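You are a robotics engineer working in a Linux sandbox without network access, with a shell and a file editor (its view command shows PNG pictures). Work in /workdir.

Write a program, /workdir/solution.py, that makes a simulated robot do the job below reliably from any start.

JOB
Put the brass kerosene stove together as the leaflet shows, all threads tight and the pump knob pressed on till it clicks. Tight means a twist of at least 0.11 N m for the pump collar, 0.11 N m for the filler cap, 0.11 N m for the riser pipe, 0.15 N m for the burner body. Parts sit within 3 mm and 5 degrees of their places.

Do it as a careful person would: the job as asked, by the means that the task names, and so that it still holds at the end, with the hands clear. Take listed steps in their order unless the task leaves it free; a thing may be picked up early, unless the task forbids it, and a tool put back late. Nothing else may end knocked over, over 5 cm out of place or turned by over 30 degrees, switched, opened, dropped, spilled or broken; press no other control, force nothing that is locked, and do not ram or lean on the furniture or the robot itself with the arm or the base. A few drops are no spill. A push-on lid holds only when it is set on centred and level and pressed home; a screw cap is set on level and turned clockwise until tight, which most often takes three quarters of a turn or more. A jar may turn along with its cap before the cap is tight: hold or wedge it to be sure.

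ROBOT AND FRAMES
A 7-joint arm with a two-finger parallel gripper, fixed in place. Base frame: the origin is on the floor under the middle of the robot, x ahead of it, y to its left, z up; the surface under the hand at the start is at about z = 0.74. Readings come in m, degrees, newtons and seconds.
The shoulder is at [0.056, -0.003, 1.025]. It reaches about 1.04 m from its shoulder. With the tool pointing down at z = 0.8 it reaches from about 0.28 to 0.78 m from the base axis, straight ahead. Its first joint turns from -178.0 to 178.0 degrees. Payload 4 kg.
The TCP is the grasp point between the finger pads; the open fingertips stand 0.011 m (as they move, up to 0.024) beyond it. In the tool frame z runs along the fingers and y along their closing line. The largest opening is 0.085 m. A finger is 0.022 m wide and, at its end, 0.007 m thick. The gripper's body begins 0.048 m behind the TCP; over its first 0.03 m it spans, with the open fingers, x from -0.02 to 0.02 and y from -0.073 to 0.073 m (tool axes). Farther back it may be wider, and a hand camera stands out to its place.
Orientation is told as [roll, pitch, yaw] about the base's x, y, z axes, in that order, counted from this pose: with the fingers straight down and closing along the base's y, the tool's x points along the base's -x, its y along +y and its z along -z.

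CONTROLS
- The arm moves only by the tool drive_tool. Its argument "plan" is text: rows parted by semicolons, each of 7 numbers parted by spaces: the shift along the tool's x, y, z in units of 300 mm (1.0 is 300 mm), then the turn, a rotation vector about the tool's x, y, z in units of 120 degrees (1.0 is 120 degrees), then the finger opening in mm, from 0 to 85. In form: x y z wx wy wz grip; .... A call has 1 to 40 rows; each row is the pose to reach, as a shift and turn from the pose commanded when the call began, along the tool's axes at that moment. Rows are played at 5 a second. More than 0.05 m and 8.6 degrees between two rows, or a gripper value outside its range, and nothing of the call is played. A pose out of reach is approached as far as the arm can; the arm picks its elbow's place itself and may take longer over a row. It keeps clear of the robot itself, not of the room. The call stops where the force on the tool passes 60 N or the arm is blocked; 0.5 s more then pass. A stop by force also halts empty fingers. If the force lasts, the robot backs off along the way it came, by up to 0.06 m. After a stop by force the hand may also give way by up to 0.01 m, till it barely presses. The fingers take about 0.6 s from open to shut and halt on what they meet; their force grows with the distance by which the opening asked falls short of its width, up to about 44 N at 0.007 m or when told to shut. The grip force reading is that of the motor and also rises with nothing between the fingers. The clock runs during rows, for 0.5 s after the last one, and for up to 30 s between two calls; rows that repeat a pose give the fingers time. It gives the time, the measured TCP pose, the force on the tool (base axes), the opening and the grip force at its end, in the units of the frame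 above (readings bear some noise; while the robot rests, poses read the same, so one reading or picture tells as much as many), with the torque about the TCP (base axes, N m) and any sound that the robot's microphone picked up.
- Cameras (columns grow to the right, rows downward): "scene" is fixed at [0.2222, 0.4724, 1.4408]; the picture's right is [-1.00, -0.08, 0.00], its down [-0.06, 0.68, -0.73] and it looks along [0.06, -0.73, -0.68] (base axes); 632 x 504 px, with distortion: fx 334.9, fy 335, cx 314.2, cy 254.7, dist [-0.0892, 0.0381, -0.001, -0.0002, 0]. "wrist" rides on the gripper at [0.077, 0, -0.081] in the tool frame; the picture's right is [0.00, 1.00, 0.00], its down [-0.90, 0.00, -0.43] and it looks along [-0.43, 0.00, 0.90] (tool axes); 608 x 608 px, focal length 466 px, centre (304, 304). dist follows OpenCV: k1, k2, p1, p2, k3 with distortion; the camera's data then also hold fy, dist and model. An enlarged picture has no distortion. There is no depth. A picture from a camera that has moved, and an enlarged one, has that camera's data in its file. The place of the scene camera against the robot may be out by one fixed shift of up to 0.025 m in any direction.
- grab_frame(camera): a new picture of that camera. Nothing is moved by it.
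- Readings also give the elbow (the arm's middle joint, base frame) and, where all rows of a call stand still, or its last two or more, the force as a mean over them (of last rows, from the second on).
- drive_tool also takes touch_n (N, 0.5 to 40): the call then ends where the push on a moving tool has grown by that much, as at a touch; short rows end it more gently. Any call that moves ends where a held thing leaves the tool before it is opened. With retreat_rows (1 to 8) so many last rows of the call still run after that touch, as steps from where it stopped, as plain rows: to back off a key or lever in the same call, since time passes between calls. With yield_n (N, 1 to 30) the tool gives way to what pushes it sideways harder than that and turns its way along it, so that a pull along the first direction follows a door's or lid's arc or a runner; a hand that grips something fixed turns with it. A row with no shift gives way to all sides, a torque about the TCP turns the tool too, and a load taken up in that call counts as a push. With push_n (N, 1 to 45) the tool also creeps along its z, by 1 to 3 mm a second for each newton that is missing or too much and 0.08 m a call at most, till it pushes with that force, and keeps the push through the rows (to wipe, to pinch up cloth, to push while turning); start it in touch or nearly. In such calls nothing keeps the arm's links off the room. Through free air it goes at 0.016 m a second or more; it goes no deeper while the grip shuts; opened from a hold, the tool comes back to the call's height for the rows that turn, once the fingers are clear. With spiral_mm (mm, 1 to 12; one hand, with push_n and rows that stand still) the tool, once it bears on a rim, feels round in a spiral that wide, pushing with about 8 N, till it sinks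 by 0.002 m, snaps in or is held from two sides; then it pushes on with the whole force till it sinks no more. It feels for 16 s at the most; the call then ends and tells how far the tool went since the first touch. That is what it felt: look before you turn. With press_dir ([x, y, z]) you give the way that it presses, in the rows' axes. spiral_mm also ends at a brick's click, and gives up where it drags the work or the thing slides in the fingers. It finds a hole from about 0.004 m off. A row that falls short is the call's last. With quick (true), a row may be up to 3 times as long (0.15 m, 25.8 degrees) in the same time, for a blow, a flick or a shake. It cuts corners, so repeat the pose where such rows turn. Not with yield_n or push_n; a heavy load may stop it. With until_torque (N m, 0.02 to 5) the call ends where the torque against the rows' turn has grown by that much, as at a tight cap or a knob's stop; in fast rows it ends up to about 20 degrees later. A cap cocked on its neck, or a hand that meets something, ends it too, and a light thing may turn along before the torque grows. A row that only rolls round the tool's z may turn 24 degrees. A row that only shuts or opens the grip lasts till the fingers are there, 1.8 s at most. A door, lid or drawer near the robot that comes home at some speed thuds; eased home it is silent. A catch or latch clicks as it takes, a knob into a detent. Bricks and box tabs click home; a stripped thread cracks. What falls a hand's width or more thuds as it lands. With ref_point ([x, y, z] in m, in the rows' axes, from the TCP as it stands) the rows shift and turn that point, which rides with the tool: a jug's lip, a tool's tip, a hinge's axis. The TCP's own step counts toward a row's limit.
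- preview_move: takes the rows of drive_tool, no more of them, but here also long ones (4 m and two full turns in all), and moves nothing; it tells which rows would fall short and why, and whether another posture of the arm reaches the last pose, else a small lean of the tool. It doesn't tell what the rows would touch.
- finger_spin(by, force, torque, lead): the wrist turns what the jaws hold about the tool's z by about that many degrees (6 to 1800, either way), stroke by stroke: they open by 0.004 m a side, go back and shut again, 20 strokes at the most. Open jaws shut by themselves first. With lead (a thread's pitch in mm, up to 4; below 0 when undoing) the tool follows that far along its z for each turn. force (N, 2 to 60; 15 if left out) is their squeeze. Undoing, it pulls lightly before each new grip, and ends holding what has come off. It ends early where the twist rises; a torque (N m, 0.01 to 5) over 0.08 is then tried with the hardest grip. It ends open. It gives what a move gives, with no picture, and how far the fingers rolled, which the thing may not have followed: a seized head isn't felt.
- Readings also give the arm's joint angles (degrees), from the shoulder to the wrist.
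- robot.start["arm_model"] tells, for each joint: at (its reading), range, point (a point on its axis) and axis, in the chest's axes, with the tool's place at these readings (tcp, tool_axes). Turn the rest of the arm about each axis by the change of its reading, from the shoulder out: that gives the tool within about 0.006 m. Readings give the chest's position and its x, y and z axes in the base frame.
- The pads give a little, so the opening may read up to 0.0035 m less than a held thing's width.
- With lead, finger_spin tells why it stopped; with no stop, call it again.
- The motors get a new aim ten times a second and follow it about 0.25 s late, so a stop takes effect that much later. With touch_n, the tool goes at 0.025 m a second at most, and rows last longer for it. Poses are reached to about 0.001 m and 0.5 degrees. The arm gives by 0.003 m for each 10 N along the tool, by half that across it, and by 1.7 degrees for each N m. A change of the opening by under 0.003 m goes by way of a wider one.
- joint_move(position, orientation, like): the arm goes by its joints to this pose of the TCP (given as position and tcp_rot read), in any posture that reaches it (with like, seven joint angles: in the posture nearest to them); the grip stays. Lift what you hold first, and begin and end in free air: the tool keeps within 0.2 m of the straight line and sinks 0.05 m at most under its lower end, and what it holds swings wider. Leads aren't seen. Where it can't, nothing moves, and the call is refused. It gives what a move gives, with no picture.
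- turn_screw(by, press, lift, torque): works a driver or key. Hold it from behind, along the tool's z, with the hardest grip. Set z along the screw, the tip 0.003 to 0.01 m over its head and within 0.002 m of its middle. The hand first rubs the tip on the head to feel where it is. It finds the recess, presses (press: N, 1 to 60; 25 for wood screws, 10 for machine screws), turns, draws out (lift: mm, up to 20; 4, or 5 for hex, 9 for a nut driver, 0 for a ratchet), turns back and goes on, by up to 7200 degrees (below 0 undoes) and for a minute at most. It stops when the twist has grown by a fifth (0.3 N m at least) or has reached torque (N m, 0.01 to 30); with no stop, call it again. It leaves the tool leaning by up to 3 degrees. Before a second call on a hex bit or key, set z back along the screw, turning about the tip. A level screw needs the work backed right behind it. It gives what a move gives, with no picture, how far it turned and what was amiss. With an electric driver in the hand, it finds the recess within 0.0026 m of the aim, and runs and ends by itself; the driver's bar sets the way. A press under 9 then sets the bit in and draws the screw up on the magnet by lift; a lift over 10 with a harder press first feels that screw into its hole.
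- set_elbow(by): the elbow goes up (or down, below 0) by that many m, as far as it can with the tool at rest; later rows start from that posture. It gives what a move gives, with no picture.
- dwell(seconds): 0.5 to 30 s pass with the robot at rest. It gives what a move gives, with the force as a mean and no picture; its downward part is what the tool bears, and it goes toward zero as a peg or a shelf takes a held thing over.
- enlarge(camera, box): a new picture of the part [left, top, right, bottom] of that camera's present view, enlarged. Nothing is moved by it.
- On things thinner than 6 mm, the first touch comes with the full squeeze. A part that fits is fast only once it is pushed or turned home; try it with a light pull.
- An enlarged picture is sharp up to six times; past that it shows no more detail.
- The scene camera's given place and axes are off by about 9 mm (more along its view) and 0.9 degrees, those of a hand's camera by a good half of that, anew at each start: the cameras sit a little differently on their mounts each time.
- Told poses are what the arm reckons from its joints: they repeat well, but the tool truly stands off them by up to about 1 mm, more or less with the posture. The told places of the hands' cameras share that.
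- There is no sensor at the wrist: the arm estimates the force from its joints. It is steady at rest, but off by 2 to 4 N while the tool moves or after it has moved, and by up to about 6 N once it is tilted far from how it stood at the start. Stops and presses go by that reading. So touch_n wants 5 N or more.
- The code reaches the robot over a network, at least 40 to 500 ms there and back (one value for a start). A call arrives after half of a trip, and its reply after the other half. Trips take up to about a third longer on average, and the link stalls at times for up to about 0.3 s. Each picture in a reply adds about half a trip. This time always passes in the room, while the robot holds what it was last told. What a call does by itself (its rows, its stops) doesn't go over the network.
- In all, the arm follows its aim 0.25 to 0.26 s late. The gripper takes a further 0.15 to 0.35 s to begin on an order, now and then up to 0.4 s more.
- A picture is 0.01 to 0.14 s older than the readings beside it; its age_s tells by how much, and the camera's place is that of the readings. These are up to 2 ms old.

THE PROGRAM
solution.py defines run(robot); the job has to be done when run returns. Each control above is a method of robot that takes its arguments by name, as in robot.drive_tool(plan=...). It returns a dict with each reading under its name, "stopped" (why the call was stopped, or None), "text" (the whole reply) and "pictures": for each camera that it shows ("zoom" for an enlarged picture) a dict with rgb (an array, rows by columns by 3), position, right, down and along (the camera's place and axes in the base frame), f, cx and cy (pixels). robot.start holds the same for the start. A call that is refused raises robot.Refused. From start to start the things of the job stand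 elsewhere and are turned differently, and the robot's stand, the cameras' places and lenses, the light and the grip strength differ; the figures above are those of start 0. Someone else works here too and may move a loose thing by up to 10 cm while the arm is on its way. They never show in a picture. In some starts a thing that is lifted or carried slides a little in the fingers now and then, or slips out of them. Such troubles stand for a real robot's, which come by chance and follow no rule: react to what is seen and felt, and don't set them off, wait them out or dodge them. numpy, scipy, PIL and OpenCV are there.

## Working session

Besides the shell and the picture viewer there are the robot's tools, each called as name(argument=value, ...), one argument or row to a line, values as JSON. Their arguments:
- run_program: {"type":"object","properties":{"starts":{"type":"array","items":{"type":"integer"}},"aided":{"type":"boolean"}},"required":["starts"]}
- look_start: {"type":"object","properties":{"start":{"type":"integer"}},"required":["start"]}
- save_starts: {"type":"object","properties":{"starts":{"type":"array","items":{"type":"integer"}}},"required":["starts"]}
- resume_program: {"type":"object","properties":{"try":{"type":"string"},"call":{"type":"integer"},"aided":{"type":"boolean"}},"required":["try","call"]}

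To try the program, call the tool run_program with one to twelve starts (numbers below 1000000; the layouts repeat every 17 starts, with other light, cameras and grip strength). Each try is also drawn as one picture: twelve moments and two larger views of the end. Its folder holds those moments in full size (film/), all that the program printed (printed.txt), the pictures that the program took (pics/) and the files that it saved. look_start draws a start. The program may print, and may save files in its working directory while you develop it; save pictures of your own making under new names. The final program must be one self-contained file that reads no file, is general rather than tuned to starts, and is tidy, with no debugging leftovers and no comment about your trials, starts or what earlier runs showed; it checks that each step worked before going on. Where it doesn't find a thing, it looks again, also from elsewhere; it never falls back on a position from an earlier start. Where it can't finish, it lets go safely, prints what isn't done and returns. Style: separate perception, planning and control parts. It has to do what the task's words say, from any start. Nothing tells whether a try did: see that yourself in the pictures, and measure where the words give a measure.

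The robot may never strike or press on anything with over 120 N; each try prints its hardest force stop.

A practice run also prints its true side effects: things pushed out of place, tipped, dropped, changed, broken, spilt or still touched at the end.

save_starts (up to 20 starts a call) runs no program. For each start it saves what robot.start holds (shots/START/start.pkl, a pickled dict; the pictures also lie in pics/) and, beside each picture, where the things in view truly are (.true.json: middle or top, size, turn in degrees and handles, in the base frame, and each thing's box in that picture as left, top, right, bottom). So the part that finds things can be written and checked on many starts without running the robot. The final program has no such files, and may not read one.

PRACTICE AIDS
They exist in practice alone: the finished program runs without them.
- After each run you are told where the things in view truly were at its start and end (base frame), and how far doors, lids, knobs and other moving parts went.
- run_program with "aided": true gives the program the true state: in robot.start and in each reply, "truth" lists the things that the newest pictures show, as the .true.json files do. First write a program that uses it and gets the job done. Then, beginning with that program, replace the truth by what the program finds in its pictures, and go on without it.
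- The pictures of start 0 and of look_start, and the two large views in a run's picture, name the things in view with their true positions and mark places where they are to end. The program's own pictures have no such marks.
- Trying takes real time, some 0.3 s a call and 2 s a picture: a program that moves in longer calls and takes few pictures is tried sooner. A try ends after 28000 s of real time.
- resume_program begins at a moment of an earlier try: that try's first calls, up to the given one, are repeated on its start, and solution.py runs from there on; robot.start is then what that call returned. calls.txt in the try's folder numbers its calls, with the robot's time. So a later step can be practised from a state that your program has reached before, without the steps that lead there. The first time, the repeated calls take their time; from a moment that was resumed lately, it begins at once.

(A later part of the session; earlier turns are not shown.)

View /workdir/runs/062_start635/film.png

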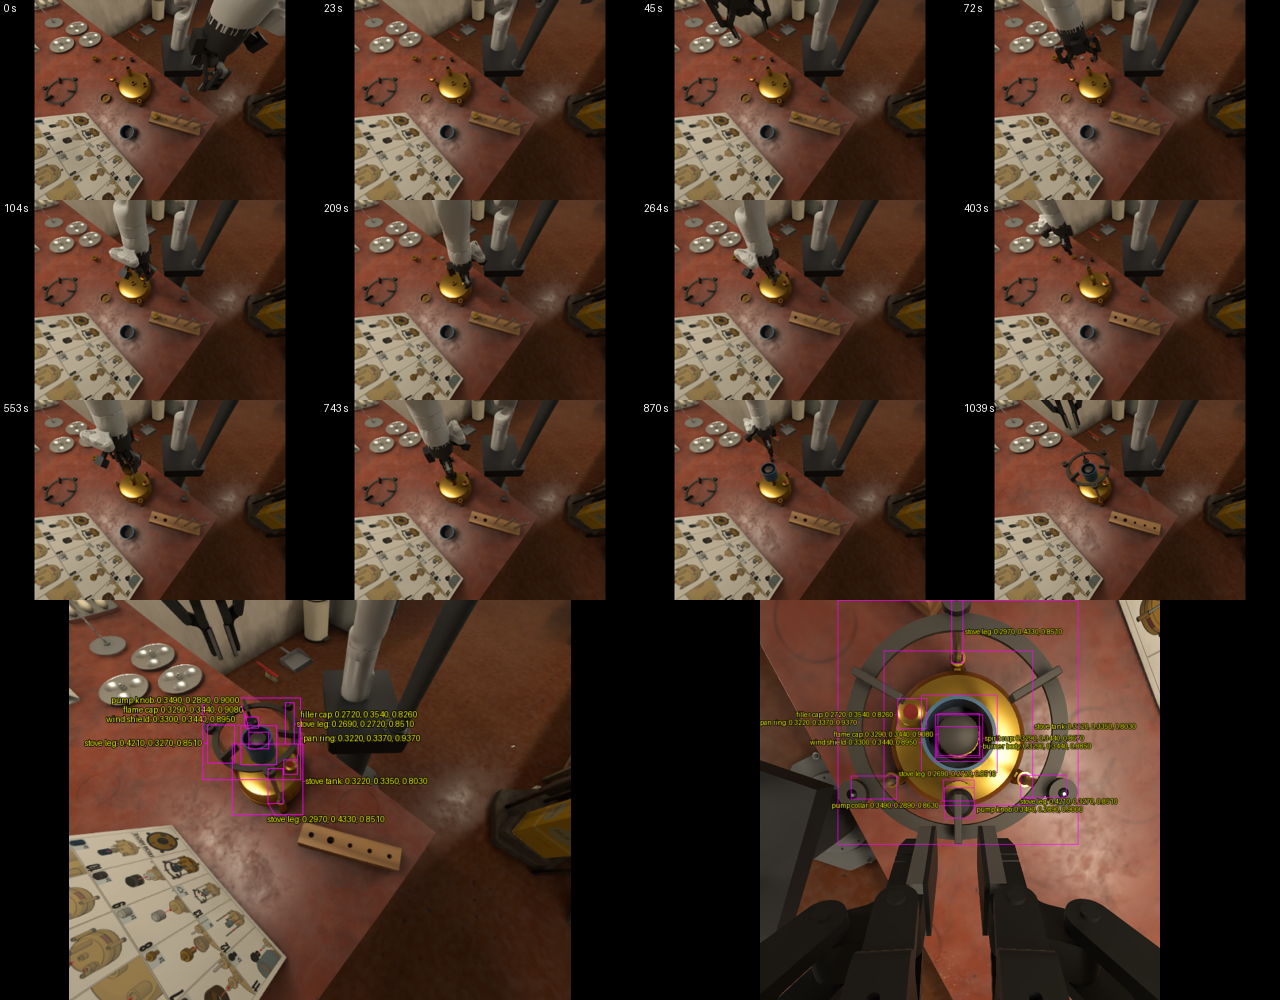

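View /workdir/view/a.png

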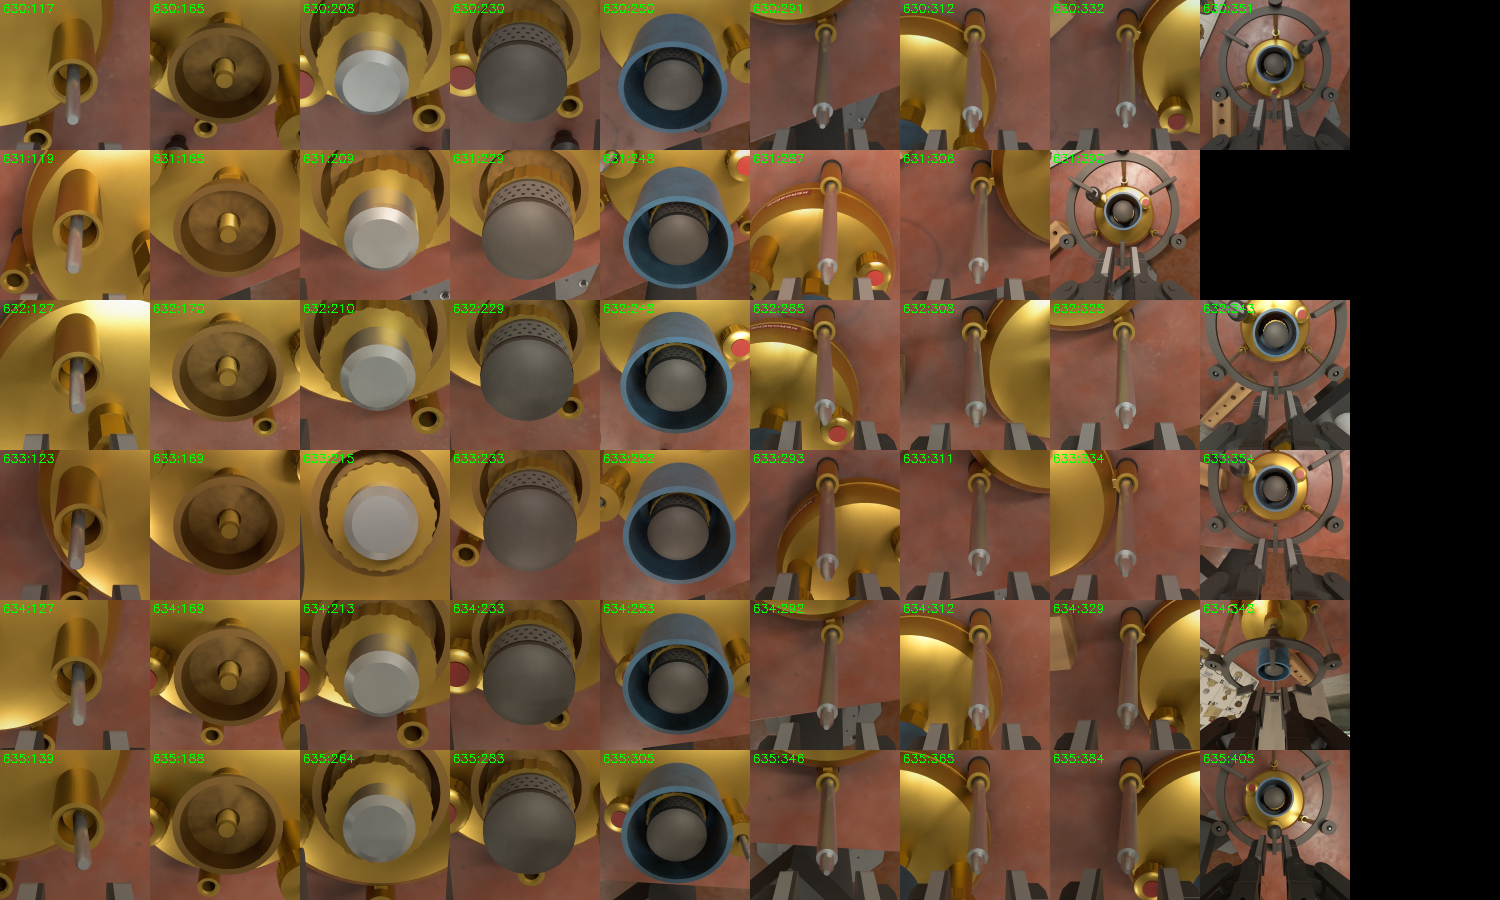

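```bash
cd /workdir && sed -n 255,353p runs/062_start631/calls.txt | awk '{printf "%s:%s:%s ", $1,$2,$4}'; echo; cat runs/062_start631/printed.txt; cat src/60_job.py
```

```text
255:804.9:grab_frame 256:805.1:enlarge 257:806.3:drive_tool 258:808.9:drive_tool 259:810.1:drive_tool 260:812.6:drive_tool 261:817.2:drive_tool 262:818.6:drive_tool 263:818.8:grab_frame 264:819.0:enlarge 265:821.4:drive_tool 266:823.7:drive_tool 267:824.7:drive_tool 268:825.8:drive_tool 269:832.6:drive_tool 270:833.9:drive_tool 271:835.4:drive_tool 272:835.6:enlarge 273:838.3:drive_tool 274:838.4:grab_frame 275:838.7:enlarge 276:840.1:drive_tool 277:842.7:drive_tool 278:843.7:drive_tool 279:844.8:drive_tool 280:845.8:drive_tool 281:847.3:drive_tool 282:849.8:drive_tool 283:856.2:drive_tool 284:857.6:drive_tool 285:857.7:grab_frame 286:858.0:enlarge 287:860.5:drive_tool 288:862.8:drive_tool 289:863.9:drive_tool 290:870.9:drive_tool 291:872.2:drive_tool 292:873.6:drive_tool 293:873.8:enlarge 294:877.8:drive_tool 295:879.9:drive_tool 296:880.0:grab_frame 297:884.0:drive_tool 298:884.1:grab_frame 299:888.2:drive_tool 300:888.4:grab_frame 301:922.5:drive_tool 302:925.2:joint_move 303:926.9:joint_move 304:927.0:grab_frame 305:929.6:joint_move 306:929.7:grab_frame 307:932.3:joint_move 308:932.4:grab_frame 309:935.2:joint_move 310:935.3:grab_frame 311:937.2:joint_move 312:937.4:grab_frame 313:939.5:joint_move 314:939.6:grab_frame 315:941.8:joint_move 316:942.0:grab_frame 317:944.3:joint_move 318:944.4:grab_frame 319:946.8:joint_move 320:946.9:grab_frame 321:949.0:joint_move 322:949.2:grab_frame 323:984.7:drive_tool 324:985.8:drive_tool 325:986.0:enlarge 326:988.3:drive_tool 327:990.5:set_elbow 328:990.6:enlarge 329:993.0:drive_tool 330:995.8:set_elbow 331:995.9:enlarge 332:1016.9:drive_tool 333:1019.1:set_elbow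 334:1019.3:grab_frame 335:1019.5:enlarge 336:1021.0:drive_tool 337:1023.5:drive_tool 338:1024.6:drive_tool 339:1026.2:drive_tool 340:1028.1:drive_tool 341:1033.3:drive_tool 342:1034.4:drive_tool 343:1034.5:grab_frame 344:1034.8:enlarge 345:1037.4:drive_tool 346:1039.7:drive_tool 347:1043.5:drive_tool 348:1045.2:drive_tool 349:1046.7:drive_tool 350:1046.8:enlarge 351:1049.4:drive_tool 
The stove is put together.
# ---------------------------------------------------------------------------- the job

class Job:
    def __init__(self, robot):
        self.arm, self.scene = Arm(robot), Scene()
        self.held, self.in_hand = None, np.eye(4)    # the part between the fingers, and its pose in the tool's frame
        self.last_rest = None                        # where the part at hand was last known to be at rest
        self.reviewed = False                        # whether the stove has been looked over for the part at hand
        self.survey_turns = itertools.cycle((0, -12, 8))

    # Getting about and looking.

    def travel(self, goal):
        arm, part = self.arm, self.held
        arm.raise_elbow()
        arm.unwind()
        way = route(arm.pose, goal, arm.joints[6], max(arm.width, arm.opening), part, inverse(self.in_hand),
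                    self.scene.obstacles(part))
        if part:
            arm.follow(*way[:-1], step=25)
            if arm.feel(goal, step=8, force=15):
                raise Trouble(f"the {part.name} met something on its way down")
        else:
            arm.follow(*way)
        arm.raise_elbow()

    def survey(self):
        """Pictures of the whole table from high above, from other places than the time before."""
        arm, poses, views = self.arm, survey_poses(next(self.survey_turns)), []
        arm.opening = 85
        if self.scene.known():
            self.travel(min(poses, key=lambda pose: length(origin(pose) - origin(arm.pose))))
        else:
            arm.rise(SURVEY_HEIGHT - arm.pose[2, 3])
        for pose in poses:
            with contextlib.suppress(Trouble):
                arm.swing(pose)
                views.append(arm.look())
        return views

    def look_round(self, target, distance, rolls, at=None):
        views = []
        for pose in viewpoints(target, distance, rolls, self.scene.obstacles(self.held)):
            self.travel(pose)
            if not self.held and self.arm.opening < 85:
                self.arm.grip(85)
            views.append(self.arm.look(at))
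        return views

    def calibrate(self):
        """Calibrates the camera on close views of the tank; tells whether enough of them show it."""
        tank = self.scene.tank
        views = [*self.look_round(tank.middle(), 350, (-120, 0, 120)),
                 *self.look_round(tank.middle(), 240, (120, 0, -120))]
        return self.scene.calibrate(tank.pose, views) >= 4

    def get_ready(self):
        """Finds the tank and the tall things round it, calibrates the camera, and then finds everything else."""
        arm, scene, views = self.arm, self.scene, []
        for last_try in (False, False, True):
            fresh = self.survey()
            views += fresh
            arm.tint[:] = colour_cast([arm.first_view, *views])
            if scene.find_tank(fresh):
                colours = ColourMap(views, scene.tank.middle(), 560)
                found = [scene.find(thing, colours) for thing in (scene.leaflet, scene.block)]
                if (all(found) or last_try) and self.calibrate():
                    scene.find_rest(ColourMap(views, scene.tank.middle(), 560))
                    return
        raise Trouble("the tank isn't made out")

    def colour_maps(self, thing):
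        """Ever wider looks for a thing: round its last place, round the tank, and all over the table."""
        tank = self.scene.tank
        places = [(*other.middle()[:2], TABLE) for other in (thing, tank) if other.pose is not None]
        for place, rolls in zip(np.array(places), ((-120, 0, 120), (140, 50, -50, -140))):
            if views := self.look_round(place, 400, rolls):
                yield ColourMap(views, place, 300)
        if not self.held:
            yield ColourMap(self.survey(), tank.middle(), 600)

    def look_closely(self, part, guess):
        part.pose = guess
        bounds = part.middle() + (part.extent + 10) * SIX_WAYS
        views = self.look_round(part.middle(), 260, (-80, 0, 80), bounds)
        return self.scene.make_out(part, guess, views) if views else (0, guess)

    def search_part(self, part, guesses):
        """Looks closely at one likely place after another, until the part is clearly seen; tells whether it is."""
        scene, best = self.scene, (self.scene.MADE_OUT, part.pose)
        suspects = (pose for colours in self.colour_maps(part) for pose in scene.suspects(part, colours)[:3])
        for guess in itertools.chain(guesses, suspects):
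            best = max(best, self.look_closely(part, guess), key=lambda match: match[0])
            if best[0] > scene.FOUND:
                break
        score, part.pose = best
        return score > scene.MADE_OUT

    def search(self, thing, guesses=()):
        """Finds a thing anew. The tank and the peg block may have been moved; a part may also have fallen."""
        if thing in self.scene.parts:
            found = self.search_part(thing, guesses)
        else:
            found = any(self.scene.find(thing, colours) for colours in self.colour_maps(thing))
        if not found:
            raise Trouble(f"the {thing.name} isn't to be seen")

    # Taking a part.

    def approach(self, part):
        """Brings the open hand over the part and makes sure that it is there; returns what is planned for it."""
        arm, scene = self.arm, self.scene
        thing = scene.block if part in scene.pegged else part
        for again in range(3):
            if again or part.pose is None:
                self.search(thing)
            self.last_rest, plan = part.pose, choose_transfer(part, scene)
            if not plan:
                self.nudge(part)
                raise Trouble(f"the hand can't get at the {part.name}")
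            arm.opening = plan.opening
            self.travel(shifted(plan.source @ plan.grasp, 50 * Z))
            if scene.track(thing, [arm.look(), arm.look(part.points())]):
                plan.source = part.pose @ inverse(self.last_rest) @ plan.source
                return plan
        raise Trouble(f"the {part.name} isn't where it seemed to be")

    def nudge(self, part):
        arm = self.arm
        if nudge := plan_nudge(part, self.scene):
            tool, way = nudge
            arm.opening = 0
            self.travel(shifted(tool, 50 * Z))
            if not arm.feel(tool, step=4, force=10):
                arm.feel(shifted(tool, way), step=3)
                part.pose = self.last_rest = shifted(part.pose, 0.9 * (origin(arm.pose) - origin(tool)))
            arm.rise(70)

    def grasp(self, part, plan):
        arm, take = self.arm, plan.source @ plan.grasp
        arm.follow(shifted(take, 35 * Z), step=15)
        if arm.feel(take, step=4, force=10):
            raise Trouble(f"the fingers met something on their way to the {part.name}")
        arm.settle(take)
        arm.grip(0)
        if abs(arm.width - span(part, plan.grasp) + 1) > max(3.2, 0.12 * part.width):
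            raise Trouble(f"the fingers missed the {part.name}")
        centring = -(inverse(arm.pose) @ take)[1, 3] * Y
        self.held, self.in_hand = part, shifted(inverse(arm.pose) @ plan.source, centring)
        lift = 50 + part.sag * (part in self.scene.pegged)
        self.scene.pegged.discard(part)
        arm.follow(shifted(arm.pose, lift * Z), step=10)

    def fetch(self, part):
        """Takes the part so that it can go on its seat; returns the tool's pose for that."""
        for _ in range(4):
            plan = self.approach(part)
            self.grasp(part, plan)
            if part.is_at(self.scene.seat(part), plan.target):
                return plan.target @ plan.grasp
            self.set_down(plan.target @ plan.grasp)
            self.search(part, [part.pose])
        raise Trouble(f"the {part.name} won't stand up")

    def set_down(self, tool):
        part = self.held
        self.travel(shifted(tool, 35 * Z))
        self.arm.feel(shifted(tool, -3 * Z))
        self.release()
        self.last_rest = part.pose
        self.arm.rise(45)

    def put_aside(self):
        self.arm.unwind()
        self.set_down(plan_aside(self.held, self.scene, self.arm.pose, inverse(self.in_hand)))

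    def release(self):
        part, self.held = self.held, None
        part.pose = self.arm.pose @ self.in_hand
        self.arm.grip(span(part, inverse(self.in_hand)) + 12)

    # Putting it on the stove.

    def tool_for(self, foot):
        """The tool pose, with about the present heading, that holds the part upright with its foot there."""
        pose = upright(self.arm.pose @ self.in_hand)
        if self.held.period:
            turn = turn_of(inverse(pose) @ self.scene.tank.pose)[2]
            pose = pose @ frame(turn=math.remainder(turn, self.held.period) * Z)
        return shifted(pose, foot - origin(pose)) @ inverse(self.in_hand)

    def aim(self, part, put):
        """Holds the part beside and above its seat and measures both. `put` is in the tank's frame."""
        arm, scene, tank = self.arm, self.scene, self.scene.tank
        tool, back = tank.pose @ put, 0 if part.period else max(part.radius, 15)
        self.travel(shifted(tool, polar(-back, heading_of(tool), part.entry + 35)))
        part.pose = arm.pose @ self.in_hand
        mouth = apply(scene.seat(part), circle(14, part.entry, 10)[0])
        wide, close = arm.look(), arm.look(np.concatenate([part.points(), mouth]))
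        if not scene.track_held(part, close):
            raise Trouble(f"the {part.name} isn't made out between the fingers")
        self.in_hand = inverse(close.tool) @ part.pose
        if not (showing([wide], tank, tank.pose) and scene.track(tank, [wide, close]) or self.reviewed):
            raise Trouble("the tank isn't made out")
        if part.on_rod:
            scene.track_seated(scene.rod, [close])

    def lower(self, part):
        """Feels the part down onto its seat; tells whether it got there."""
        arm, home = self.arm, origin(self.scene.seat(part))
        rod = self.scene.rod
        mouth = apply(rod.pose, rod.height * Z) if part.on_rod else home + part.entry * Z
        halts = [mouth + 4 * Z] + [home + 14 * Z] * (part.entry > 40 and not part.slim)
        arm.follow(at_height(self.tool_for(mouth), arm.pose[2, 3]), step=15)
        for halt, step in zip(halts, (4, 1.5)):
            tool = self.tool_for(halt)
            if arm.feel(at_height(arm.pose, tool[2, 3] + 12), tool, step=step):
                break
            arm.settle(tool, origin(self.in_hand))
        early, late = (8, 15) if part.slim else (2.8, 8)
        for again in range(3):
            if again:
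                arm.spiral()
            if not arm.feel(shifted(arm.pose, -(self.gap(part) + late) * Z)):
                return False
            if self.gap(part) < early or part.clicks and arm.clicked:
                return True
        return False

    def gap(self, part):
        """How far the held part still is above where it comes to rest."""
        return (self.arm.pose @ self.in_hand - self.scene.seat(part))[2, 3] - THREAD_DEPTH * bool(part.twist)

    def insert(self, part, tool):
        arm, put = self.arm, inverse(self.scene.tank.pose) @ tool
        arm.clicked = False
        for _ in range(3):
            self.aim(part, put)
            if self.lower(part):
                return
            rest = arm.pose
            if arm.feel(shifted(rest, (part.entry + 20 - self.gap(part)) * Z), step=3, force=9):
                arm.feel(rest)
                return
        raise Trouble(f"the {part.name} doesn't go onto its seat")

    def press_home(self, part):
        for force in (15, 25, 40):
            self.arm.feel(shifted(self.arm.pose, -15 * Z), force=force)
            if self.arm.clicked:
                return
        raise Trouble(f"the {part.name} didn't click")

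    def tighten(self, part):
        """Screws the part down; a thread that binds early or never gets tight is undone again."""
        arm = self.arm
        tool = frame(origin(self.scene.seat(part)) + THREAD_DEPTH * Z) @ hold(part, heading_of(arm.pose), 0, part.grip)
        arm.follow(tool, step=5)
        arm.settle(tool)
        rolled, tight = arm.spin(1800, part.twist)
        if not tight or rolled < 0.6 * 360 * THREAD_DEPTH / PITCH:
            arm.spin(-rolled - 120, 2 * part.twist)
            raise Trouble(f"the thread of the {part.name} didn't take")

    def inspect(self, part):
        arm, scene = self.arm, self.scene
        if not (scene.track_seated(part, [arm.look(part.points())])
                or scene.track_seated(part, self.look_round(part.middle(), 230, (-60, 60), part.points()))):
            raise Trouble(f"the {part.name} isn't seen on its seat")

    def put_on(self, part):
        """A thread is checked by its turns and its torque, the knob by its click, any other part by a look."""
        self.insert(part, self.fetch(part))
        if part.clicks:
            self.press_home(part)
        self.release()
        if part.twist:
            self.tighten(part)
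        self.arm.rise(45)
        if part.fastened:
            part.pose = self.scene.seat(part)
        else:
            self.inspect(part)

    # Getting over troubles.

    def recover(self, part):
        """Gets the hand empty and clear, and finds out where the part is now."""
        arm, scene = self.arm, self.scene
        if self.held and arm.width > 2:
            self.put_aside()
        else:
            if self.held:
                self.release()
            arm.grip(max(arm.opening, arm.width + 8))
            arm.rise(40)
        if part in scene.pegged:
            self.search(scene.block)
            scene.pegged.discard(part)
            self.last_rest = part.pose
        places = [] if self.last_rest is None else [self.last_rest, scene.seat(part)]
        self.search(part, [pose for pose in places if length((part.middle(pose) - part.middle())[:2]) < 25])
        if part.peg and part.is_at(scene.block.pose @ frame(part.peg), part.pose):
            scene.pegged.add(part)

    def review(self):
        """Looks whether the stove still stands there with its loose parts on, and puts back any that aren't."""
        scene, tank = self.scene, self.scene.tank
        for again in range(2):
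            if again:
                self.search(tank)
            views = self.look_round(apply(tank.pose, 150 * Z), 280, (-70, 70))
            if views and scene.track(tank, views):
                break
        for part in scene.exposed():
            if views and not scene.track_seated(part, views):
                scene.mounted.remove(part)
                self.install(part, astray=True)
        self.reviewed = True

    def install(self, part, astray=False):
        self.last_rest, self.reviewed = part.pose, False
        for _ in range(8):
            try:
                if astray:
                    self.recover(part)
                    self.review()
                if not astray or part.fastened or not part.is_at(self.scene.seat(part), part.pose):
                    self.put_on(part)
                self.scene.mounted.append(part)
                return
            except Trouble as trouble:
                print(f"Trouble with the {part.name}: {trouble}.")
                astray = True
        raise Trouble(f"the {part.name} couldn't be put on")

    def withdraw(self):
        """Puts whatever is still held on the table, or else lowers it till it rests, and lifts the hand clear."""
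        arm = self.arm
        if self.held:
            with contextlib.suppress(Trouble):
                self.put_aside()
        if self.held:
            with contextlib.suppress(Trouble):
                arm.feel(at_height(arm.pose, TABLE), step=4)
            self.release()
        arm.rise(max(TABLE + 330 - arm.pose[2, 3], 0))


def run(robot):
    job = Job(robot)
    try:
        job.get_ready()
        for part in job.scene.parts:
            job.install(part)
    except Exception as error:
        print(f"Stopped: {error}.")
    with contextlib.suppress(Trouble):
        job.withdraw()
    left = [part.name for part in job.scene.parts if part not in job.scene.mounted]
    print(f"Not put on: {', '.join(left)}." if left else "The stove is put together.")
```

```bash
cd /workdir && export OMP_NUM_THREADS=1 && timeout 100 python3 - <<'E'
import glob,os,cv2,numpy as np
F=sorted((int(os.path.basename(f).split('_')[0]),f) for f in glob.glob('runs/062_start631/pics/*.png') if 'scene' not in f)
F=[x for x in F if x[0]>=320]
ims=[]
for n,f in F:
    im=cv2.resize(cv2.imread(f),(260,260),interpolation=cv2.INTER_AREA); cv2.putText(im,os.path.basename(f),(2,14),0,.45,(0,255,0)); ims.append(im)
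while len(ims)%6: ims.append(np.zeros_like(ims[0]))
cv2.imwrite('view/a.png',np.vstack([np.hstack(ims[i:i+6]) for i in range(0,len(ims),6)])); print(len(F))
E
cat src/37_scene.py
```

```text
24
class Scene:
    """Where the things are, kept up to date from pictures."""
    CERTAIN, FOUND, MADE_OUT, GLIMPSED = 0.62, 0.45, 0.35, 0.28

    def __init__(self):
        self.tank, self.block, self.leaflet, self.parts = make_tank(), make_peg_block(), make_leaflet(), make_parts()
        self.rod = next(part for part in self.parts if part.name == "pump rod")
        self.pegged = {part for part in self.parts if part.peg}
        self.mounted = []
        self.places = []

    def known(self, *without):
        return [thing for thing in (self.tank, self.block, self.leaflet, *self.parts)
                if thing.pose is not None and thing not in without]

    def exposed(self):
        """The parts that sit loosely on the stove, with no later one over them."""
        def covered(part):
            later = [other for other in self.parts[self.parts.index(part) + 1:] if other.pose is not None]
            return any(length((other.middle() - part.middle())[:2]) < 25 for other in later)

        return [part for part in self.mounted if not (part.fastened or covered(part))]

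    def riders(self, thing):
        return {self.tank: self.mounted, self.block: self.pegged}.get(thing, [])

    def obstacles(self, *without):
        return np.concatenate([thing.points(8 if thing.period else 4) for thing in self.known(*without)])

    def seat(self, part):
        return self.tank.pose @ frame(part.seat)

    def put(self, thing, pose):
        """Notes a thing's pose; what stands on it goes along."""
        for part in self.riders(thing):
            part.pose = pose @ (frame(part.peg) if thing is self.block else inverse(thing.pose) @ part.pose)
        thing.pose = pose

    def find_tank(self, views):
        """Finds the tank in the survey's pictures, and with it the camera's mount; tells whether it did."""
        for guess in ColourMap(views, (450, 50), 650).spots(self.tank, frame(TABLE * Z), [0], 3):
            near = [view for view in views if view.shows(apply(guess, self.tank.skin(20))).mean() > 0.5]
            sightings = [sight_tank(self.tank, guess, view, range(0, 360, 3)) for view in near]
            if sightings:
                guess = at_height(max(sightings, key=lambda sighting: sighting[0])[1], TABLE)
                if self.calibrate(guess, near):
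                    return True
        return False

    def calibrate(self, guess, views):
        sightings = [(view, *sight_tank(self.tank, guess, view, [0])) for view in views]
        good = [(view, pose) for view, score, pose in sightings if score > 0.55]
        if good:
            self.put(self.tank, calibrate(self.tank, good))
        return len(good)

    def find(self, thing, colours):
        """Looks for the thing, standing on the table, all over the colour map; tells whether it was found."""
        matches = colours.matches(thing, frame(TABLE * Z), self.known(thing, *self.riders(thing)))
        score, pose = max(matches, key=lambda match: match[0], default=(0, None))
        if score < self.FOUND:
            return False
        if thing is self.block:
            pose = max(turns(pose, (0, 180)), key=lambda block: sum(
                support(part, block @ frame(part.peg), colours.views, grain=1.5)[0] for part in self.pegged))
        self.put(thing, pose)
        self.places.append(origin(pose))
        return True

    def find_rest(self, colours):
        """Finds all but the tank. The round parts look much alike, so they are dealt out to the spots together."""
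        alike = [part for part in self.parts if not (part.peg or part.period)]
        for thing in (self.leaflet, self.block, *(part for part in self.parts if part.period)):
            self.find(thing, colours)
        spots, best = [], {}
        for row, part in enumerate(alike):
            for score, pose in colours.matches(part, frame(TABLE * Z), self.known(*alike)):
                spots.append(origin(pose))
                pair = row, np.argmax(length(spots - origin(pose)) < 20)
                best[pair] = max(best.get(pair, (0, None)), (score, pose), key=lambda match: match[0])
        scores = np.zeros((len(alike), len(spots)))
        for pair, (score, _) in best.items():
            scores[pair] = score
        for pair in zip(*linear_sum_assignment(scores, maximize=True)):
            if scores[pair] > self.MADE_OUT:
                self.put(alike[pair[0]], best[pair][1])
                self.places.append(spots[pair[1]])

    def peg_holes(self, parts):
        if self.block.pose is None:
            return []
        return [apply(self.block.pose, (*part.peg[:2], BLOCK_HEIGHT)) for part in parts if part.peg]

    def perches(self):
        """Spots on top of the stove and the peg block."""
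        stove = np.concatenate([thing.points() for thing in (self.tank, *self.mounted)]) - origin(self.tank.pose)
        spots = [polar(45, angle, 67) for angle in range(0, 360, 60)] + [stove[length(stove[:, :2]) < 20, 2].max() * Z]
        return [*apply(self.tank.pose, spots), *self.peg_holes(self.parts)]

    def mouths(self, part):
        """The mouths of the part's socket on the stove and of its hole in the peg block."""
        return [apply(self.seat(part), part.entry * Z), *self.peg_holes([part])]

    def suspects(self, part, colours):
        """Poses in which the part may have come to rest after a fall, the likeliest first."""
        others = self.known(part)
        rests = part.rests() + (propped(part) if part.large else [])
        matches = [match for rest in rests for match in colours.matches(part, rest, others, fallen=True)]
        for perch in self.perches() if part.extent < 50 else ():
            matches += outline_matches(part, perched(part, perch), 30, colours.views, others)
        for mouth in self.mouths(part) if part.slim else ():
            matches += outline_matches(part, wedged(mouth), 3, colours.views, others)
        matches = [(score * plausibility(part, pose, colours.views, others), pose) for score, pose in matches]
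        poses, surfaces = [], self.obstacles(part)
        for score, pose in sorted(matches, key=lambda match: -match[0]):
            apart = all(length(part.middle(pose) - part.middle(other)) > 15 for other in poses)
            if score > 0.2 and apart and not coincides(part, pose, surfaces):
                poses.append(pose)
        return poses

    def make_out(self, part, guess, views):
        """How the part lies, going by close views of about that pose: the merit and the pose."""
        others = self.known(part)
        pose = fit_freely(part, guess, views, others)
        if len(showing(views, part, pose)) < 2 or coincides(part, pose, self.obstacles(part)):
            return 0, pose
        score = max(merit(part, pose, views, others), support(part, pose, views, others)[0] - 0.15)
        return score * plausibility(part, pose, views, others), pose

    def track(self, thing, views):
        """Corrects the place of a thing that is at rest; tells whether it is still about there."""
        others, turnable = self.known(thing), has_heading(thing, thing.pose)
        pose = best_shift(thing, turns(thing.pose, (0, -1.5, 1.5) if turnable else [0]), views, 6, 0.7, others)
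        pose = polish(thing, pose, views, others, 1.0)
        there = merit(thing, pose, views, others) > (self.FOUND if thing is self.block else self.MADE_OUT)
        if there:
            self.put(thing, pose)
        return there

    def track_held(self, part, view):
        """Corrects the pose of the part between the fingers; tells whether it was made out."""
        pose = fit_in_hand(part, view, range(-2, 11), [0])
        if support(part, pose, [view]) < self.CERTAIN:
            far = fit_in_hand(part, view, range(-10, 29, 2), range(-24, 25, 3))
            if support(part, far, [view]) > support(part, pose, [view]) + 0.02 + doubt(far, part.pose):
                pose = far
        there = support(part, pose, [view])[0] > self.GLIMPSED
        if there:
            part.pose = pose
        return there

    def track_seated(self, part, views):
        """Tells whether the part is seen on its seat rather than above it, and notes how it stands there."""
        others = self.known(part)
        rises = np.arange(0, 17, 4) * (3 if part.slim else 1)
        poses = [fit_within_play(part, shifted(self.seat(part), rise * Z), views, others) for rise in rises]
        scores = [support(part, pose, views, others)[0] for pose in poses]
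        there = scores[0] > max(self.MADE_OUT, max(scores) - 0.06)
        if there:
            part.pose = poses[0]
        return there
```

View /workdir/view/a.png

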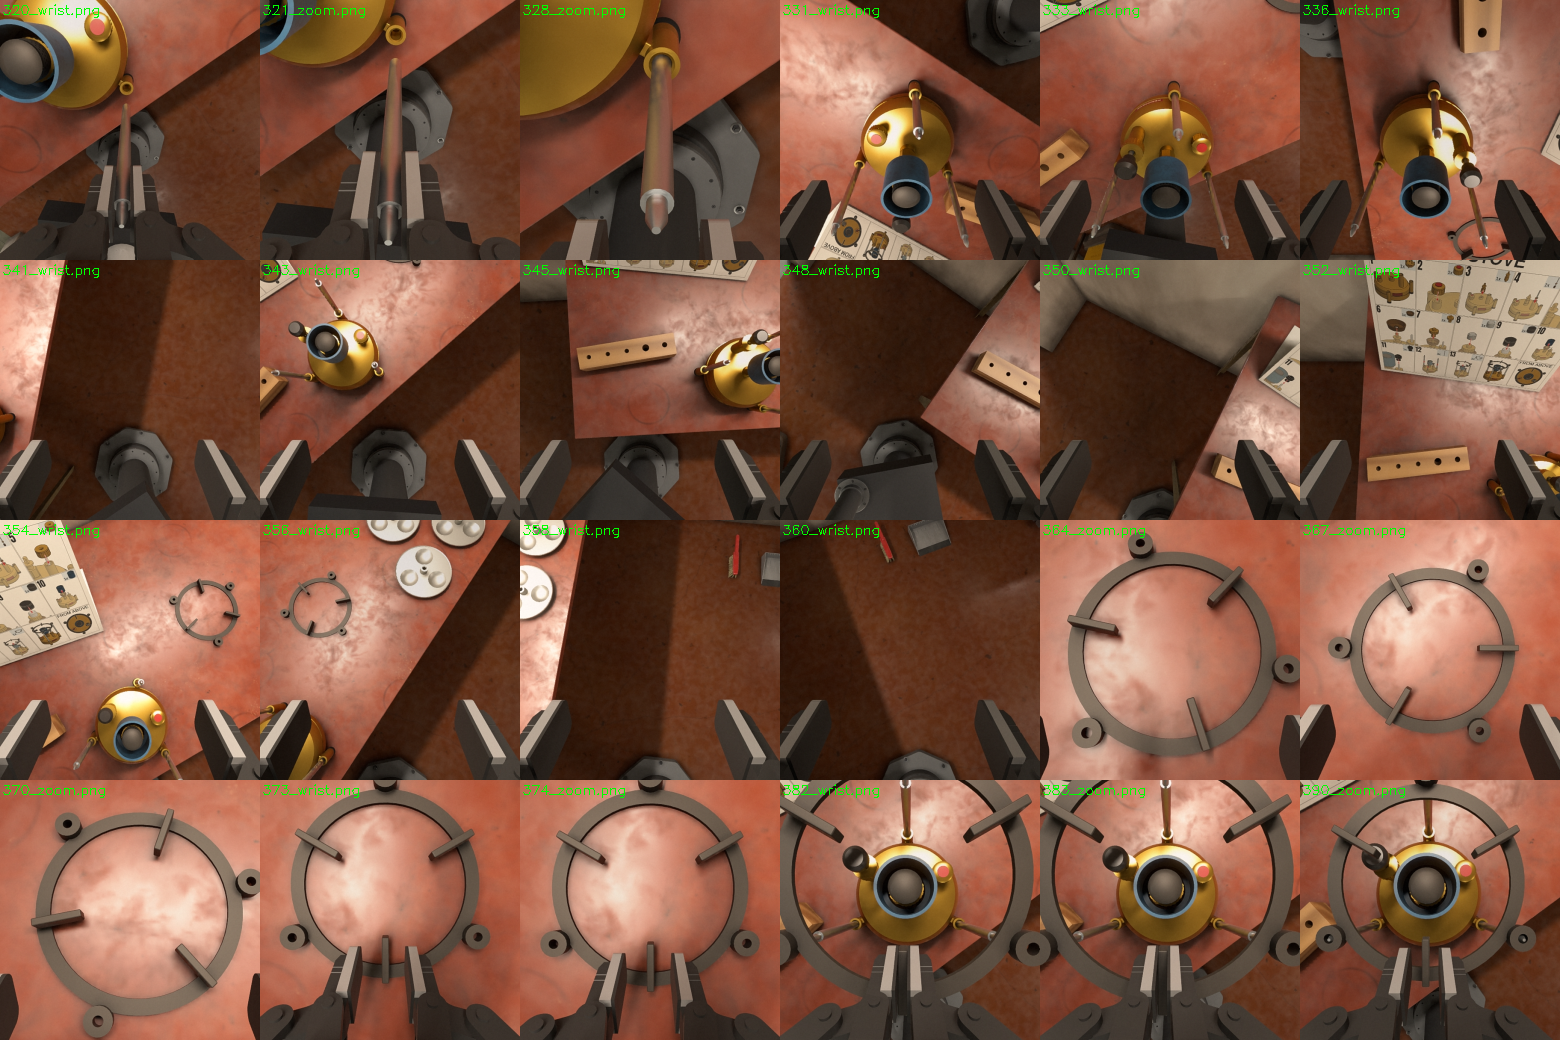

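```bash
cd /workdir && export OMP_NUM_THREADS=1 && cat dev/t.py | head -70; cat dev/w4.py; cat src/35_search.py
```

```text
import glob,sys,json,pickle,time,os
sys.path.append('/workdir/dev')
exec(''.join(open(f).read() for f in sorted(glob.glob('/workdir/src/*.py'))))
from sv import survey,truth
from mont import mont
np.set_printoptions(precision=2,suppress=True,linewidth=170)
def old(run,n,mount,kind=None):
    f=glob.glob(f'/workdir/runs/{run}_start9/pics/{n:03d}_*.png')[0]
    d=json.load(open(f.replace('.png','.json'))); d['rgb']=cv2.imread(f)[:,:,::-1].copy()
    s=[s for s in pickle.load(open(f'/workdir/runs/{run}_start9/shots.pkl','rb')) if np.allclose(s['pic']['position'],d['position'],atol=2e-4)]
    T=np.eye(4); w=85
    if s: T[:3,:3]=s[0]['R']; T[:3,3]=s[0]['p']*1000; w=s[0].get('w',.085)*1000
    return View(d,mount,T,w)
def draw(view,items,others=(),k=1,gamma=1.4,crop=False,spacing=5):
    im=(255*(view.rgb[:,:,::-1]/255.)**(1/gamma)).astype(np.uint8); im=cv2.resize(im,None,fx=k,fy=k,interpolation=cv2.INTER_CUBIC); U=[]
    for t,pose in items:
        p,_=visible_edges(t,pose,view,others,spacing)
        for u in (view.project(apply(pose,p))+.5)*k-.5:
            cv2.circle(im,tuple((u*16).round().astype(int)),14,(0,255,0),-1,cv2.LINE_AA,4); U.append(u)
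    if crop and U:
        U=np.array(U); c=(U.min(0)+U.max(0))/2; h=int(np.ptp(U,axis=0).max()*0.6+8); im=cv2.getRectSubPix(im,(2*h,2*h),tuple(c.round()-.5))
    return im
def corners(t,obs,shapes=None,R=2.0,zs=True,others=()):
    """obs: [(view,pose)]; best (r,z) per crease"""
    for si,sh in enumerate(t.shapes):
        if not isinstance(sh,Lathe) or (shapes and si not in shapes): continue
        out=[]
        for r,z in sh.creases:
            dr,dz=np.meshgrid(np.arange(-R,R+.01,.05),np.arange(-R*2,R*2+.01,.1) if zs else [0.]); dr=dr.ravel(); dz=dz.ravel(); sc=0; n=0
            for v,pose in obs:
                T=pose@sh.pose; p,tg=circle(r,z,r/10); w=apply(T,p); ok=v.shows(w)&~hidden_by(t.shapes,pose,w,origin(v.pose))
                if not ok.any(): continue
                p,tg=p[ok],tg[ok]; nn=edge_pixels(v,T,p,tg)[1]; o=np.cross(tg,Z)
                u=v.project(apply(T,p+o*dr[:,None,None]+Z*dz[:,None,None]))
                g=length(sample(v.smooth(1),u+nn*.7)-sample(v.smooth(1),u-nn*.7)); sc=sc+np.sqrt(g).sum(1); n+=len(p)
            if n: k=np.argmax(sc); out.append(f'({r:g},{z:g})->({r+dr[k]:.2f},{z+dz[k]:.1f}) {sc[k]/n:.2f}')
        print(t.name,si,' '.join(out))
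def rd(run): return glob.glob(f'/workdir/runs/{run}')[0] if 'start' in run else glob.glob('/workdir/runs/%03d_start%s'%(int(run.split('_')[0]),run.split('_')[1]))[0]
def load(run,n,mount=None):
    d=pickle.load(open(f'{rd(run)}/v{n:04d}.pkl','rb')); v=View.__new__(View)
    v.rgb=cv2.imdecode(d['rgb'],1); v.n=n
    for k in ('focal','centre','told','tool','opening','mount','truth','state'): setattr(v,k,d[k])
    if mount is not None: v.mount=mount
    v.tint=d.get('tint',np.zeros(3,np.float32))
    return v
def scene_of(v):
    sc=Scene(); s=v.state
    for t,p in zip([sc.tank,sc.block,sc.leaflet,*sc.parts],s['poses']): t.pose=p
    for t,p in zip(sc.parts[10:13],s['seats'][10:13]): t.seat=p
    sc.places=s.get('places',[]); sc.pegged={sc.parts[i] for i in s['pegged']}; sc.mounted=[sc.parts[i] for i in s['mounted']]
    return sc
def true_pose(v,t):
    k=t.skin(); c=apply(t.pose,(k.min(0)+k.max(0))/2*((1,1,1) if t.period else (0,0,1)))
    b=min(v.truth[{'tank':'stove tank'}.get(t.name,t.name)],key=lambda b:length(np.array(b['centre'])*1000-c))
    return shifted(t.pose,np.array(b['centre'])*1000-c)
def show(ims,cols=2,size=600):
    ims=[cv2.resize(i,(size,size),interpolation=cv2.INTER_AREA) for i in ims]; ims+=[ims[0]*0]*(-len(ims)%cols)
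    cv2.imwrite('/workdir/view/a.png',np.vstack([np.hstack(ims[i:i+cols]) for i in range(0,len(ims),cols)]))
def near(r,n): return load(r,next(k for k in range(int(n),9999) if os.path.exists(f'{rd(r)}/v{k:04d}.pkl')))
def pics(run,lo=0,hi=9999,opening=85):
    """views of a run of the final program"""
    L=frame(LENS); L[:3,:3]=np.array([[0,1,0],[-.9023,0,-.4311],[-.4311,0,.9023]]).T; M=np.eye(4); t=np.zeros(3,np.float32); V=[]
    for f in sorted(glob.glob(rd(run)+'/pics/*.png')):
        n=int(os.path.basename(f).split('_')[0])
        if lo<=n<=hi and 'scene' not in f:
            d=json.load(open(f.replace('.png','.json'))); d['rgb']=cv2.imread(f)[:,:,::-1].copy(); v=View(d,M,t,None,opening); v.tool=v.told@inverse(L); v.n=n; V.append(v)
    return V
exec(open('/workdir/dev/t.py').read())
V=pics('58_623'); W=[v for v in V if v.focal<600]; k=next(i for i,v in enumerate(V) if v.focal>600)-1
sc=Scene(); S=V[1:k-6]; V[0].tint[:]=colour_cast([V[0],*S]); print(sc.find_tank(S),sc.calibrate(sc.tank.pose,V[k-6:k])); sc.find_rest(ColourMap(S,sc.tank.middle(),560))
for p in sc.parts[:8]: p.pose=sc.seat(p); sc.mounted.append(p); sc.pegged.discard(p)
D={v.n:v for v in V}; print(sc.track(sc.tank,[D[262],D[264]]))
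p=sc.parts[8]; g=sc.suspects(p,ColourMap([D[246],D[248],D[251]],(480,60),300))[0]
s,q=sc.make_out(p,g,[D[255],D[257],D[259]]); print('first',s,p.middle(q),q[:3,2]); p.pose=q
ix=sc.parts.index
pickle.dump(dict(tint=V[0].tint,places=sc.places,poses=[t.pose for t in (sc.tank,sc.block,sc.leaflet,*sc.parts)],pegged=[ix(p) for p in sc.pegged],mounted=[ix(p) for p in sc.mounted],mount=V[0].mount,seats=[p.seat for p in sc.parts],opening=85),open('/tmp/s623.pkl','wb'))
pl=choose_transfer(p,sc); print('target',p.middle(pl.target),pl.target[:3,2])
C=[D[281],D[283],D[285]]; s,q=sc.make_out(p,pl.target,C); print('second',s,p.middle(q),q[:3,2]); pickle.dump((pl.target,q),open('/tmp/q623.pkl','wb'))
O=sc.known(p); ims=[]
for a in (q,end_for_end(p,q)):
    a=polish(p,a,C,O,1.5,True); print([round(evidence(p,a,[v],O)) for v in C+[D[289]]],support(p,a,C,O),support(p,a,[D[289]],O)); ims+=[draw(v,[(p,a)],O) for v in C+[D[289]]]
show(ims,4,350)

class ColourMap:
    """What several pictures say together about the materials in the room above a part of the table."""
    CELL, STOREY = 4.0, 10.0

    def __init__(self, views, centre, reach):
        steps = np.arange(-reach, reach + 1, self.CELL)
        self.places = np.dstack([*np.meshgrid(centre[0] + steps, centre[1] + steps), np.zeros((len(steps),) * 2)])
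        self.views, self.layers = views, {}

    def layer(self, colour, storey):
        if (colour, storey) not in self.layers:
            points = self.places + (TABLE + storey * self.STOREY) * Z
            seen = np.array([sample(view.likeness(colour), view.project(points), np.nan) for view in self.views])
            self.layers[colour, storey] = np.nansum(seen, 0) / (np.isfinite(seen).sum(0) + 0.2).astype(np.float32)
        return self.layers[colour, storey]

    def share(self, colour, probes):
        """For each place: the share of the probe points that have that colour, were the thing there."""
        total = 0
        for x, y, z in probes:
            layer = self.layer(colour, round((z - TABLE) / self.STOREY))
            move = np.float32([[1, 0, -x / self.CELL], [0, 1, -y / self.CELL]])
            total = total + cv2.warpAffine(layer, move, layer.shape, flags=cv2.INTER_NEAREST)
        return total / len(probes)

    def spots(self, thing, rest, angles, count, taken=(), grounds=("red",)):
        """The likeliest poses: where the thing's colour lies in its shape, with those of the grounds round it."""
        on, beside = probes_of(thing, rest)
        colour, headings = thing.colour, [frame(turn=angle * Z) for angle in angles]

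        def set_off(probes):
            return np.minimum(sum(self.share(ground, probes) for ground in grounds if ground != colour), 1)

        scores = np.array([self.share(colour, apply(turn, on)) * set_off(apply(turn, beside)) for turn in headings])
        best = scores.max(0)
        for other in taken:
            skin = other.points(4)
            cells = (skin[skin[:, 2] > TABLE + 5] - self.places[0, 0])[:, :2] / self.CELL
            for cell in np.unique(cells.round().astype(int), axis=0):
                cv2.circle(best, cell, 2, 0, -1)
        for _ in range(count):
            cell = np.unravel_index(best.argmax(), best.shape)
            if best[cell] < 0.08:
                return
            yield shifted(headings[scores[:, cell[0], cell[1]].argmax()] @ rest, self.places[cell])
            cv2.circle(best, cell[::-1], 6, 0, -1)

    def matches(self, thing, rest, others, fallen=False):
        """Fits the thing's model at its likeliest spots: the merit and the pose for each."""
        angles = range(0, 360 if fallen else thing.period or 360, 5) if has_heading(thing, rest) else [0]
        taken = [other for other in others if other.colour in ("paper", thing.colour) or not (fallen and thing.large)]
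        grounds = ("red", "brass", "wood") if fallen else ("red",)
        reach, coarse = 8 if fallen else max(8, thing.radius / 7), max(1.0, thing.radius / 100)
        for pose in self.spots(thing, rest, angles, 4 if thing.period or thing.probes else 10, taken, grounds):
            if views := showing(self.views, thing, pose):
                if fallen and thing.slim:
                    pose = fit_slim(thing, pose, views, others)
                else:
                    poses = turns(pose, likely_turns(thing, pose), thing.height / 2 * Z)
                    pose = best_shift(thing, poses, views, reach, 1.4 * coarse, others)
                pose = polish(thing, pose, views, others, 2 * coarse, fallen and len(views) > 1)
                yield merit(thing, pose, views, others), pose


def showing(views, thing, pose):
    return [view for view in views if view.shows(apply(pose, thing.skin(20))).mean() > 0.3]


def end_for_end(thing, pose):
    return pose @ frame(thing.height * Z, 180 * X)


def polish(thing, pose, views, others, reach, free=False):
    """Refines the pose, on the level or else in every way."""
    if not free:
        play = 3, 3, 0, 0, 0, 2 * has_heading(thing, pose)
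        return refine(thing, pose, views, play, others, reach, frame(thing.middle(pose)))
    for _ in range(2):
        play = 2, 2, 2, 6, 6, 2 * bool(thing.period)
        pose = refine(thing, pose, views, play, others, reach, pose @ frame(thing.height / 2 * Z))
    return pose


def fit_slim(part, guess, views, others):
    """The pose of a fallen leg, whose colour tells its line, or of the pump rod, whose washer tells its place."""
    pivot = part.probes[0].mean(0) if part.probes else part.height / 2 * Z
    poses = turns(guess, likely_turns(part, guess), pivot)
    poses += [pose @ frame(2 * pivot, 180 * X) for pose in poses]
    return best_shift(part, poses, views, 6 if part.probes else (0, 6, 24), 1.4, others, guess[:3, :3].T)


def propped(part):
    """Poses of a large part that leans on something, or lies on top of it."""
    flat, slopes = part.rests()[0 if part.period else 1], (9, 18, 27, 38) + (52, 68) * part.slim
    poses = [flat @ frame(turn=roll * Z) for roll in range(0, part.period or 1, 30)]
    poses = [part.grounded(turned(pose, part.middle(pose), -slope * Y)) for pose in poses for slope in slopes]
    return poses + [shifted(flat, height * Z) for height in (BLOCK_HEIGHT, 70)]


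def perched(part, perch):
    """Poses of a small part at rest on that spot on top of another thing."""
    return [pose for rest in part.rests()
            for pose in turns(shifted(rest, perch - TABLE * Z), likely_turns(part, rest), part.height / 2 * Z)]


def wedged(mouth):
    """Poses of a slim part that stands aslant, with its foot caught in the mouth of a hole."""
    return [frame(mouth - 4 * Z, polar(tilt, heading))
            for tilt in range(4, 44, 3) for heading in spread(0, 360, 170 / tilt)]


def outline_matches(part, poses, reach, views, others):
    """Fits the part within reach of those poses by its edges alone, where colours may not tell: merits and poses."""
    views = showing(views, part, poses[0])
    if len(views) > 1:
        for pose in ranked(part, poses, views, (reach, reach, 5), 2.5, axes=(X, Y, Z))[:3]:
            pose = polish(part, pose, views, others, 3, free=True)
            yield merit(part, pose, views, others), pose


def swayed(part, pose, angle):
    middle = part.height / 2 * Z
    return [pose @ frame(middle, (x, y, 0)) @ frame(-middle) for x in (-angle, 0, angle) for y in (-angle, 0, angle)]


def fit_freely(part, guess, views, others):
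    """The pose of a part that is near the guess. A small part may lie any way up, a large one end for end."""
    if part.large:
        poses = swayed(part, guess, 4) + swayed(part, end_for_end(part, guess), 4)
    else:
        poses = [frame(part.middle(guess), heading * Z) @ frame(turn=tilt * Y) @ frame(-part.height / 2 * Z)
                 for tilt in range(0, 181, 15) for heading in spread(0, 360, 15 / (polar(1, tilt)[1] + 0.01))]
    fits = []
    for pose in [guess, *ranked(part, poses, views, (10, 10, 14), 2, others, guess[:3, :3].T)[:8]]:
        for way_round in (pose, end_for_end(part, pose)):
            near = best_shift(part, swayed(part, way_round, 1.5) if part.large else [way_round], views,
                              (2, 2, 5), 0.8, others, pose[:3, :3].T)
            fits.append(polish(part, near, views, others, 0.8 if part.large else 1.5, free=True))
    best = max(fits, key=lambda fit: evidence(part, fit, views, others))
    usual = polish(part, best_shift(part, [usual_rest(part, best)], views, 2, 0.4, others), views, others, 0.8)
    return usual if 1.15 * evidence(part, usual, views, others) > evidence(part, best, views, others) else best


def usual_rest(part, pose):
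    """About that pose, but lying flat on the table if the part is slim, and else standing on it."""
    rest = frame(turn=bearing(pose[:3, 0 if part.period else 2]) * Z) @ part.rests()[1 if part.slim else 0]
    return shifted(rest, (part.middle(pose) - part.middle(rest)) * (1, 1, 0))


def coincides(part, pose, points):
    """Whether a surface that is known already would make up the part's upper side, or run through its middle."""
    skin, known = apply(pose, part.skin()), KDTree(points)
    top = skin[~hidden_by(part.shapes, pose, skin + 0.1 * Z, part.middle(pose) + 100 * Z)]
    pierced = tilt_of(pose) > 20 and known.query(part.middle(pose))[0] < min(part.radius, part.height / 2, 8) - 3
    return pierced or (known.query(top)[0] < 3).mean() > 0.5


def plausibility(part, pose, views, others):
    """From 0 to 1: a part isn't sunk in the table, and it is seldom half hidden unless it stands in a hole."""
    seen, whole = (sum(len(visible_edges(part, pose, view, near)[0]) for view in views) for near in (others, ()))
    sunk = (part.grounded(pose) - pose)[2, 3]
    return ramp(sunk, 7, 3) * (1 if tilt_of(pose) < 6 else ramp(seen / (whole + 1), 0.35, 0.9))


def has_heading(thing, pose):
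    """Whether a turn about the vertical changes the thing's looks."""
    return bool(thing.period) or 4 < tilt_of(pose) < 174


def likely_turns(thing, pose):
    """By how much its heading may be off, if that is taken from its patch of colour."""
    if not has_heading(thing, pose):
        return [0]
    if thing.extent < 50 or thing.name == "tank":
        return np.arange(0, 360, 300 / max(thing.extent, 25))
    return range(-5, 6)


def probes_of(thing, pose, count=32):
    """Points on the top of the thing's main material, and points just beside the thing, as seen from above."""
    if thing.probes:
        return [apply(pose, points) for points in thing.probes]
    whole = apply(pose, thing.skin())
    main = apply(pose, Thing("main", [shape for shape in thing.shapes if shape.colour == thing.colour]).skin())
    corner = whole[:, :2].min(0) - 20

    def disc(cells):
        return cv2.getStructuringElement(cv2.MORPH_ELLIPSE, (2 * cells + 1,) * 2)

    def grown(skin, cells):
        top = np.zeros((np.ptp(whole[:, :2], axis=0) / 2).astype(int) + 21, np.float32)
        np.maximum.at(top, tuple(((skin[:, :2] - corner) / 2).round().astype(int).T), skin[:, 2])
        return cv2.dilate(top, disc(cells))

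    def chosen(heights):
        cells = np.argwhere(heights > 0)
        cells = cells[(np.arange(count) * 0.618 % 1 * len(cells)).astype(int)]
        return np.column_stack([cells * 2 + corner, heights[tuple(cells.T)]])

    return chosen(cv2.erode(grown(main, 2), disc(2))), chosen(grown(whole, 6) * (grown(whole, 4) == 0))
```

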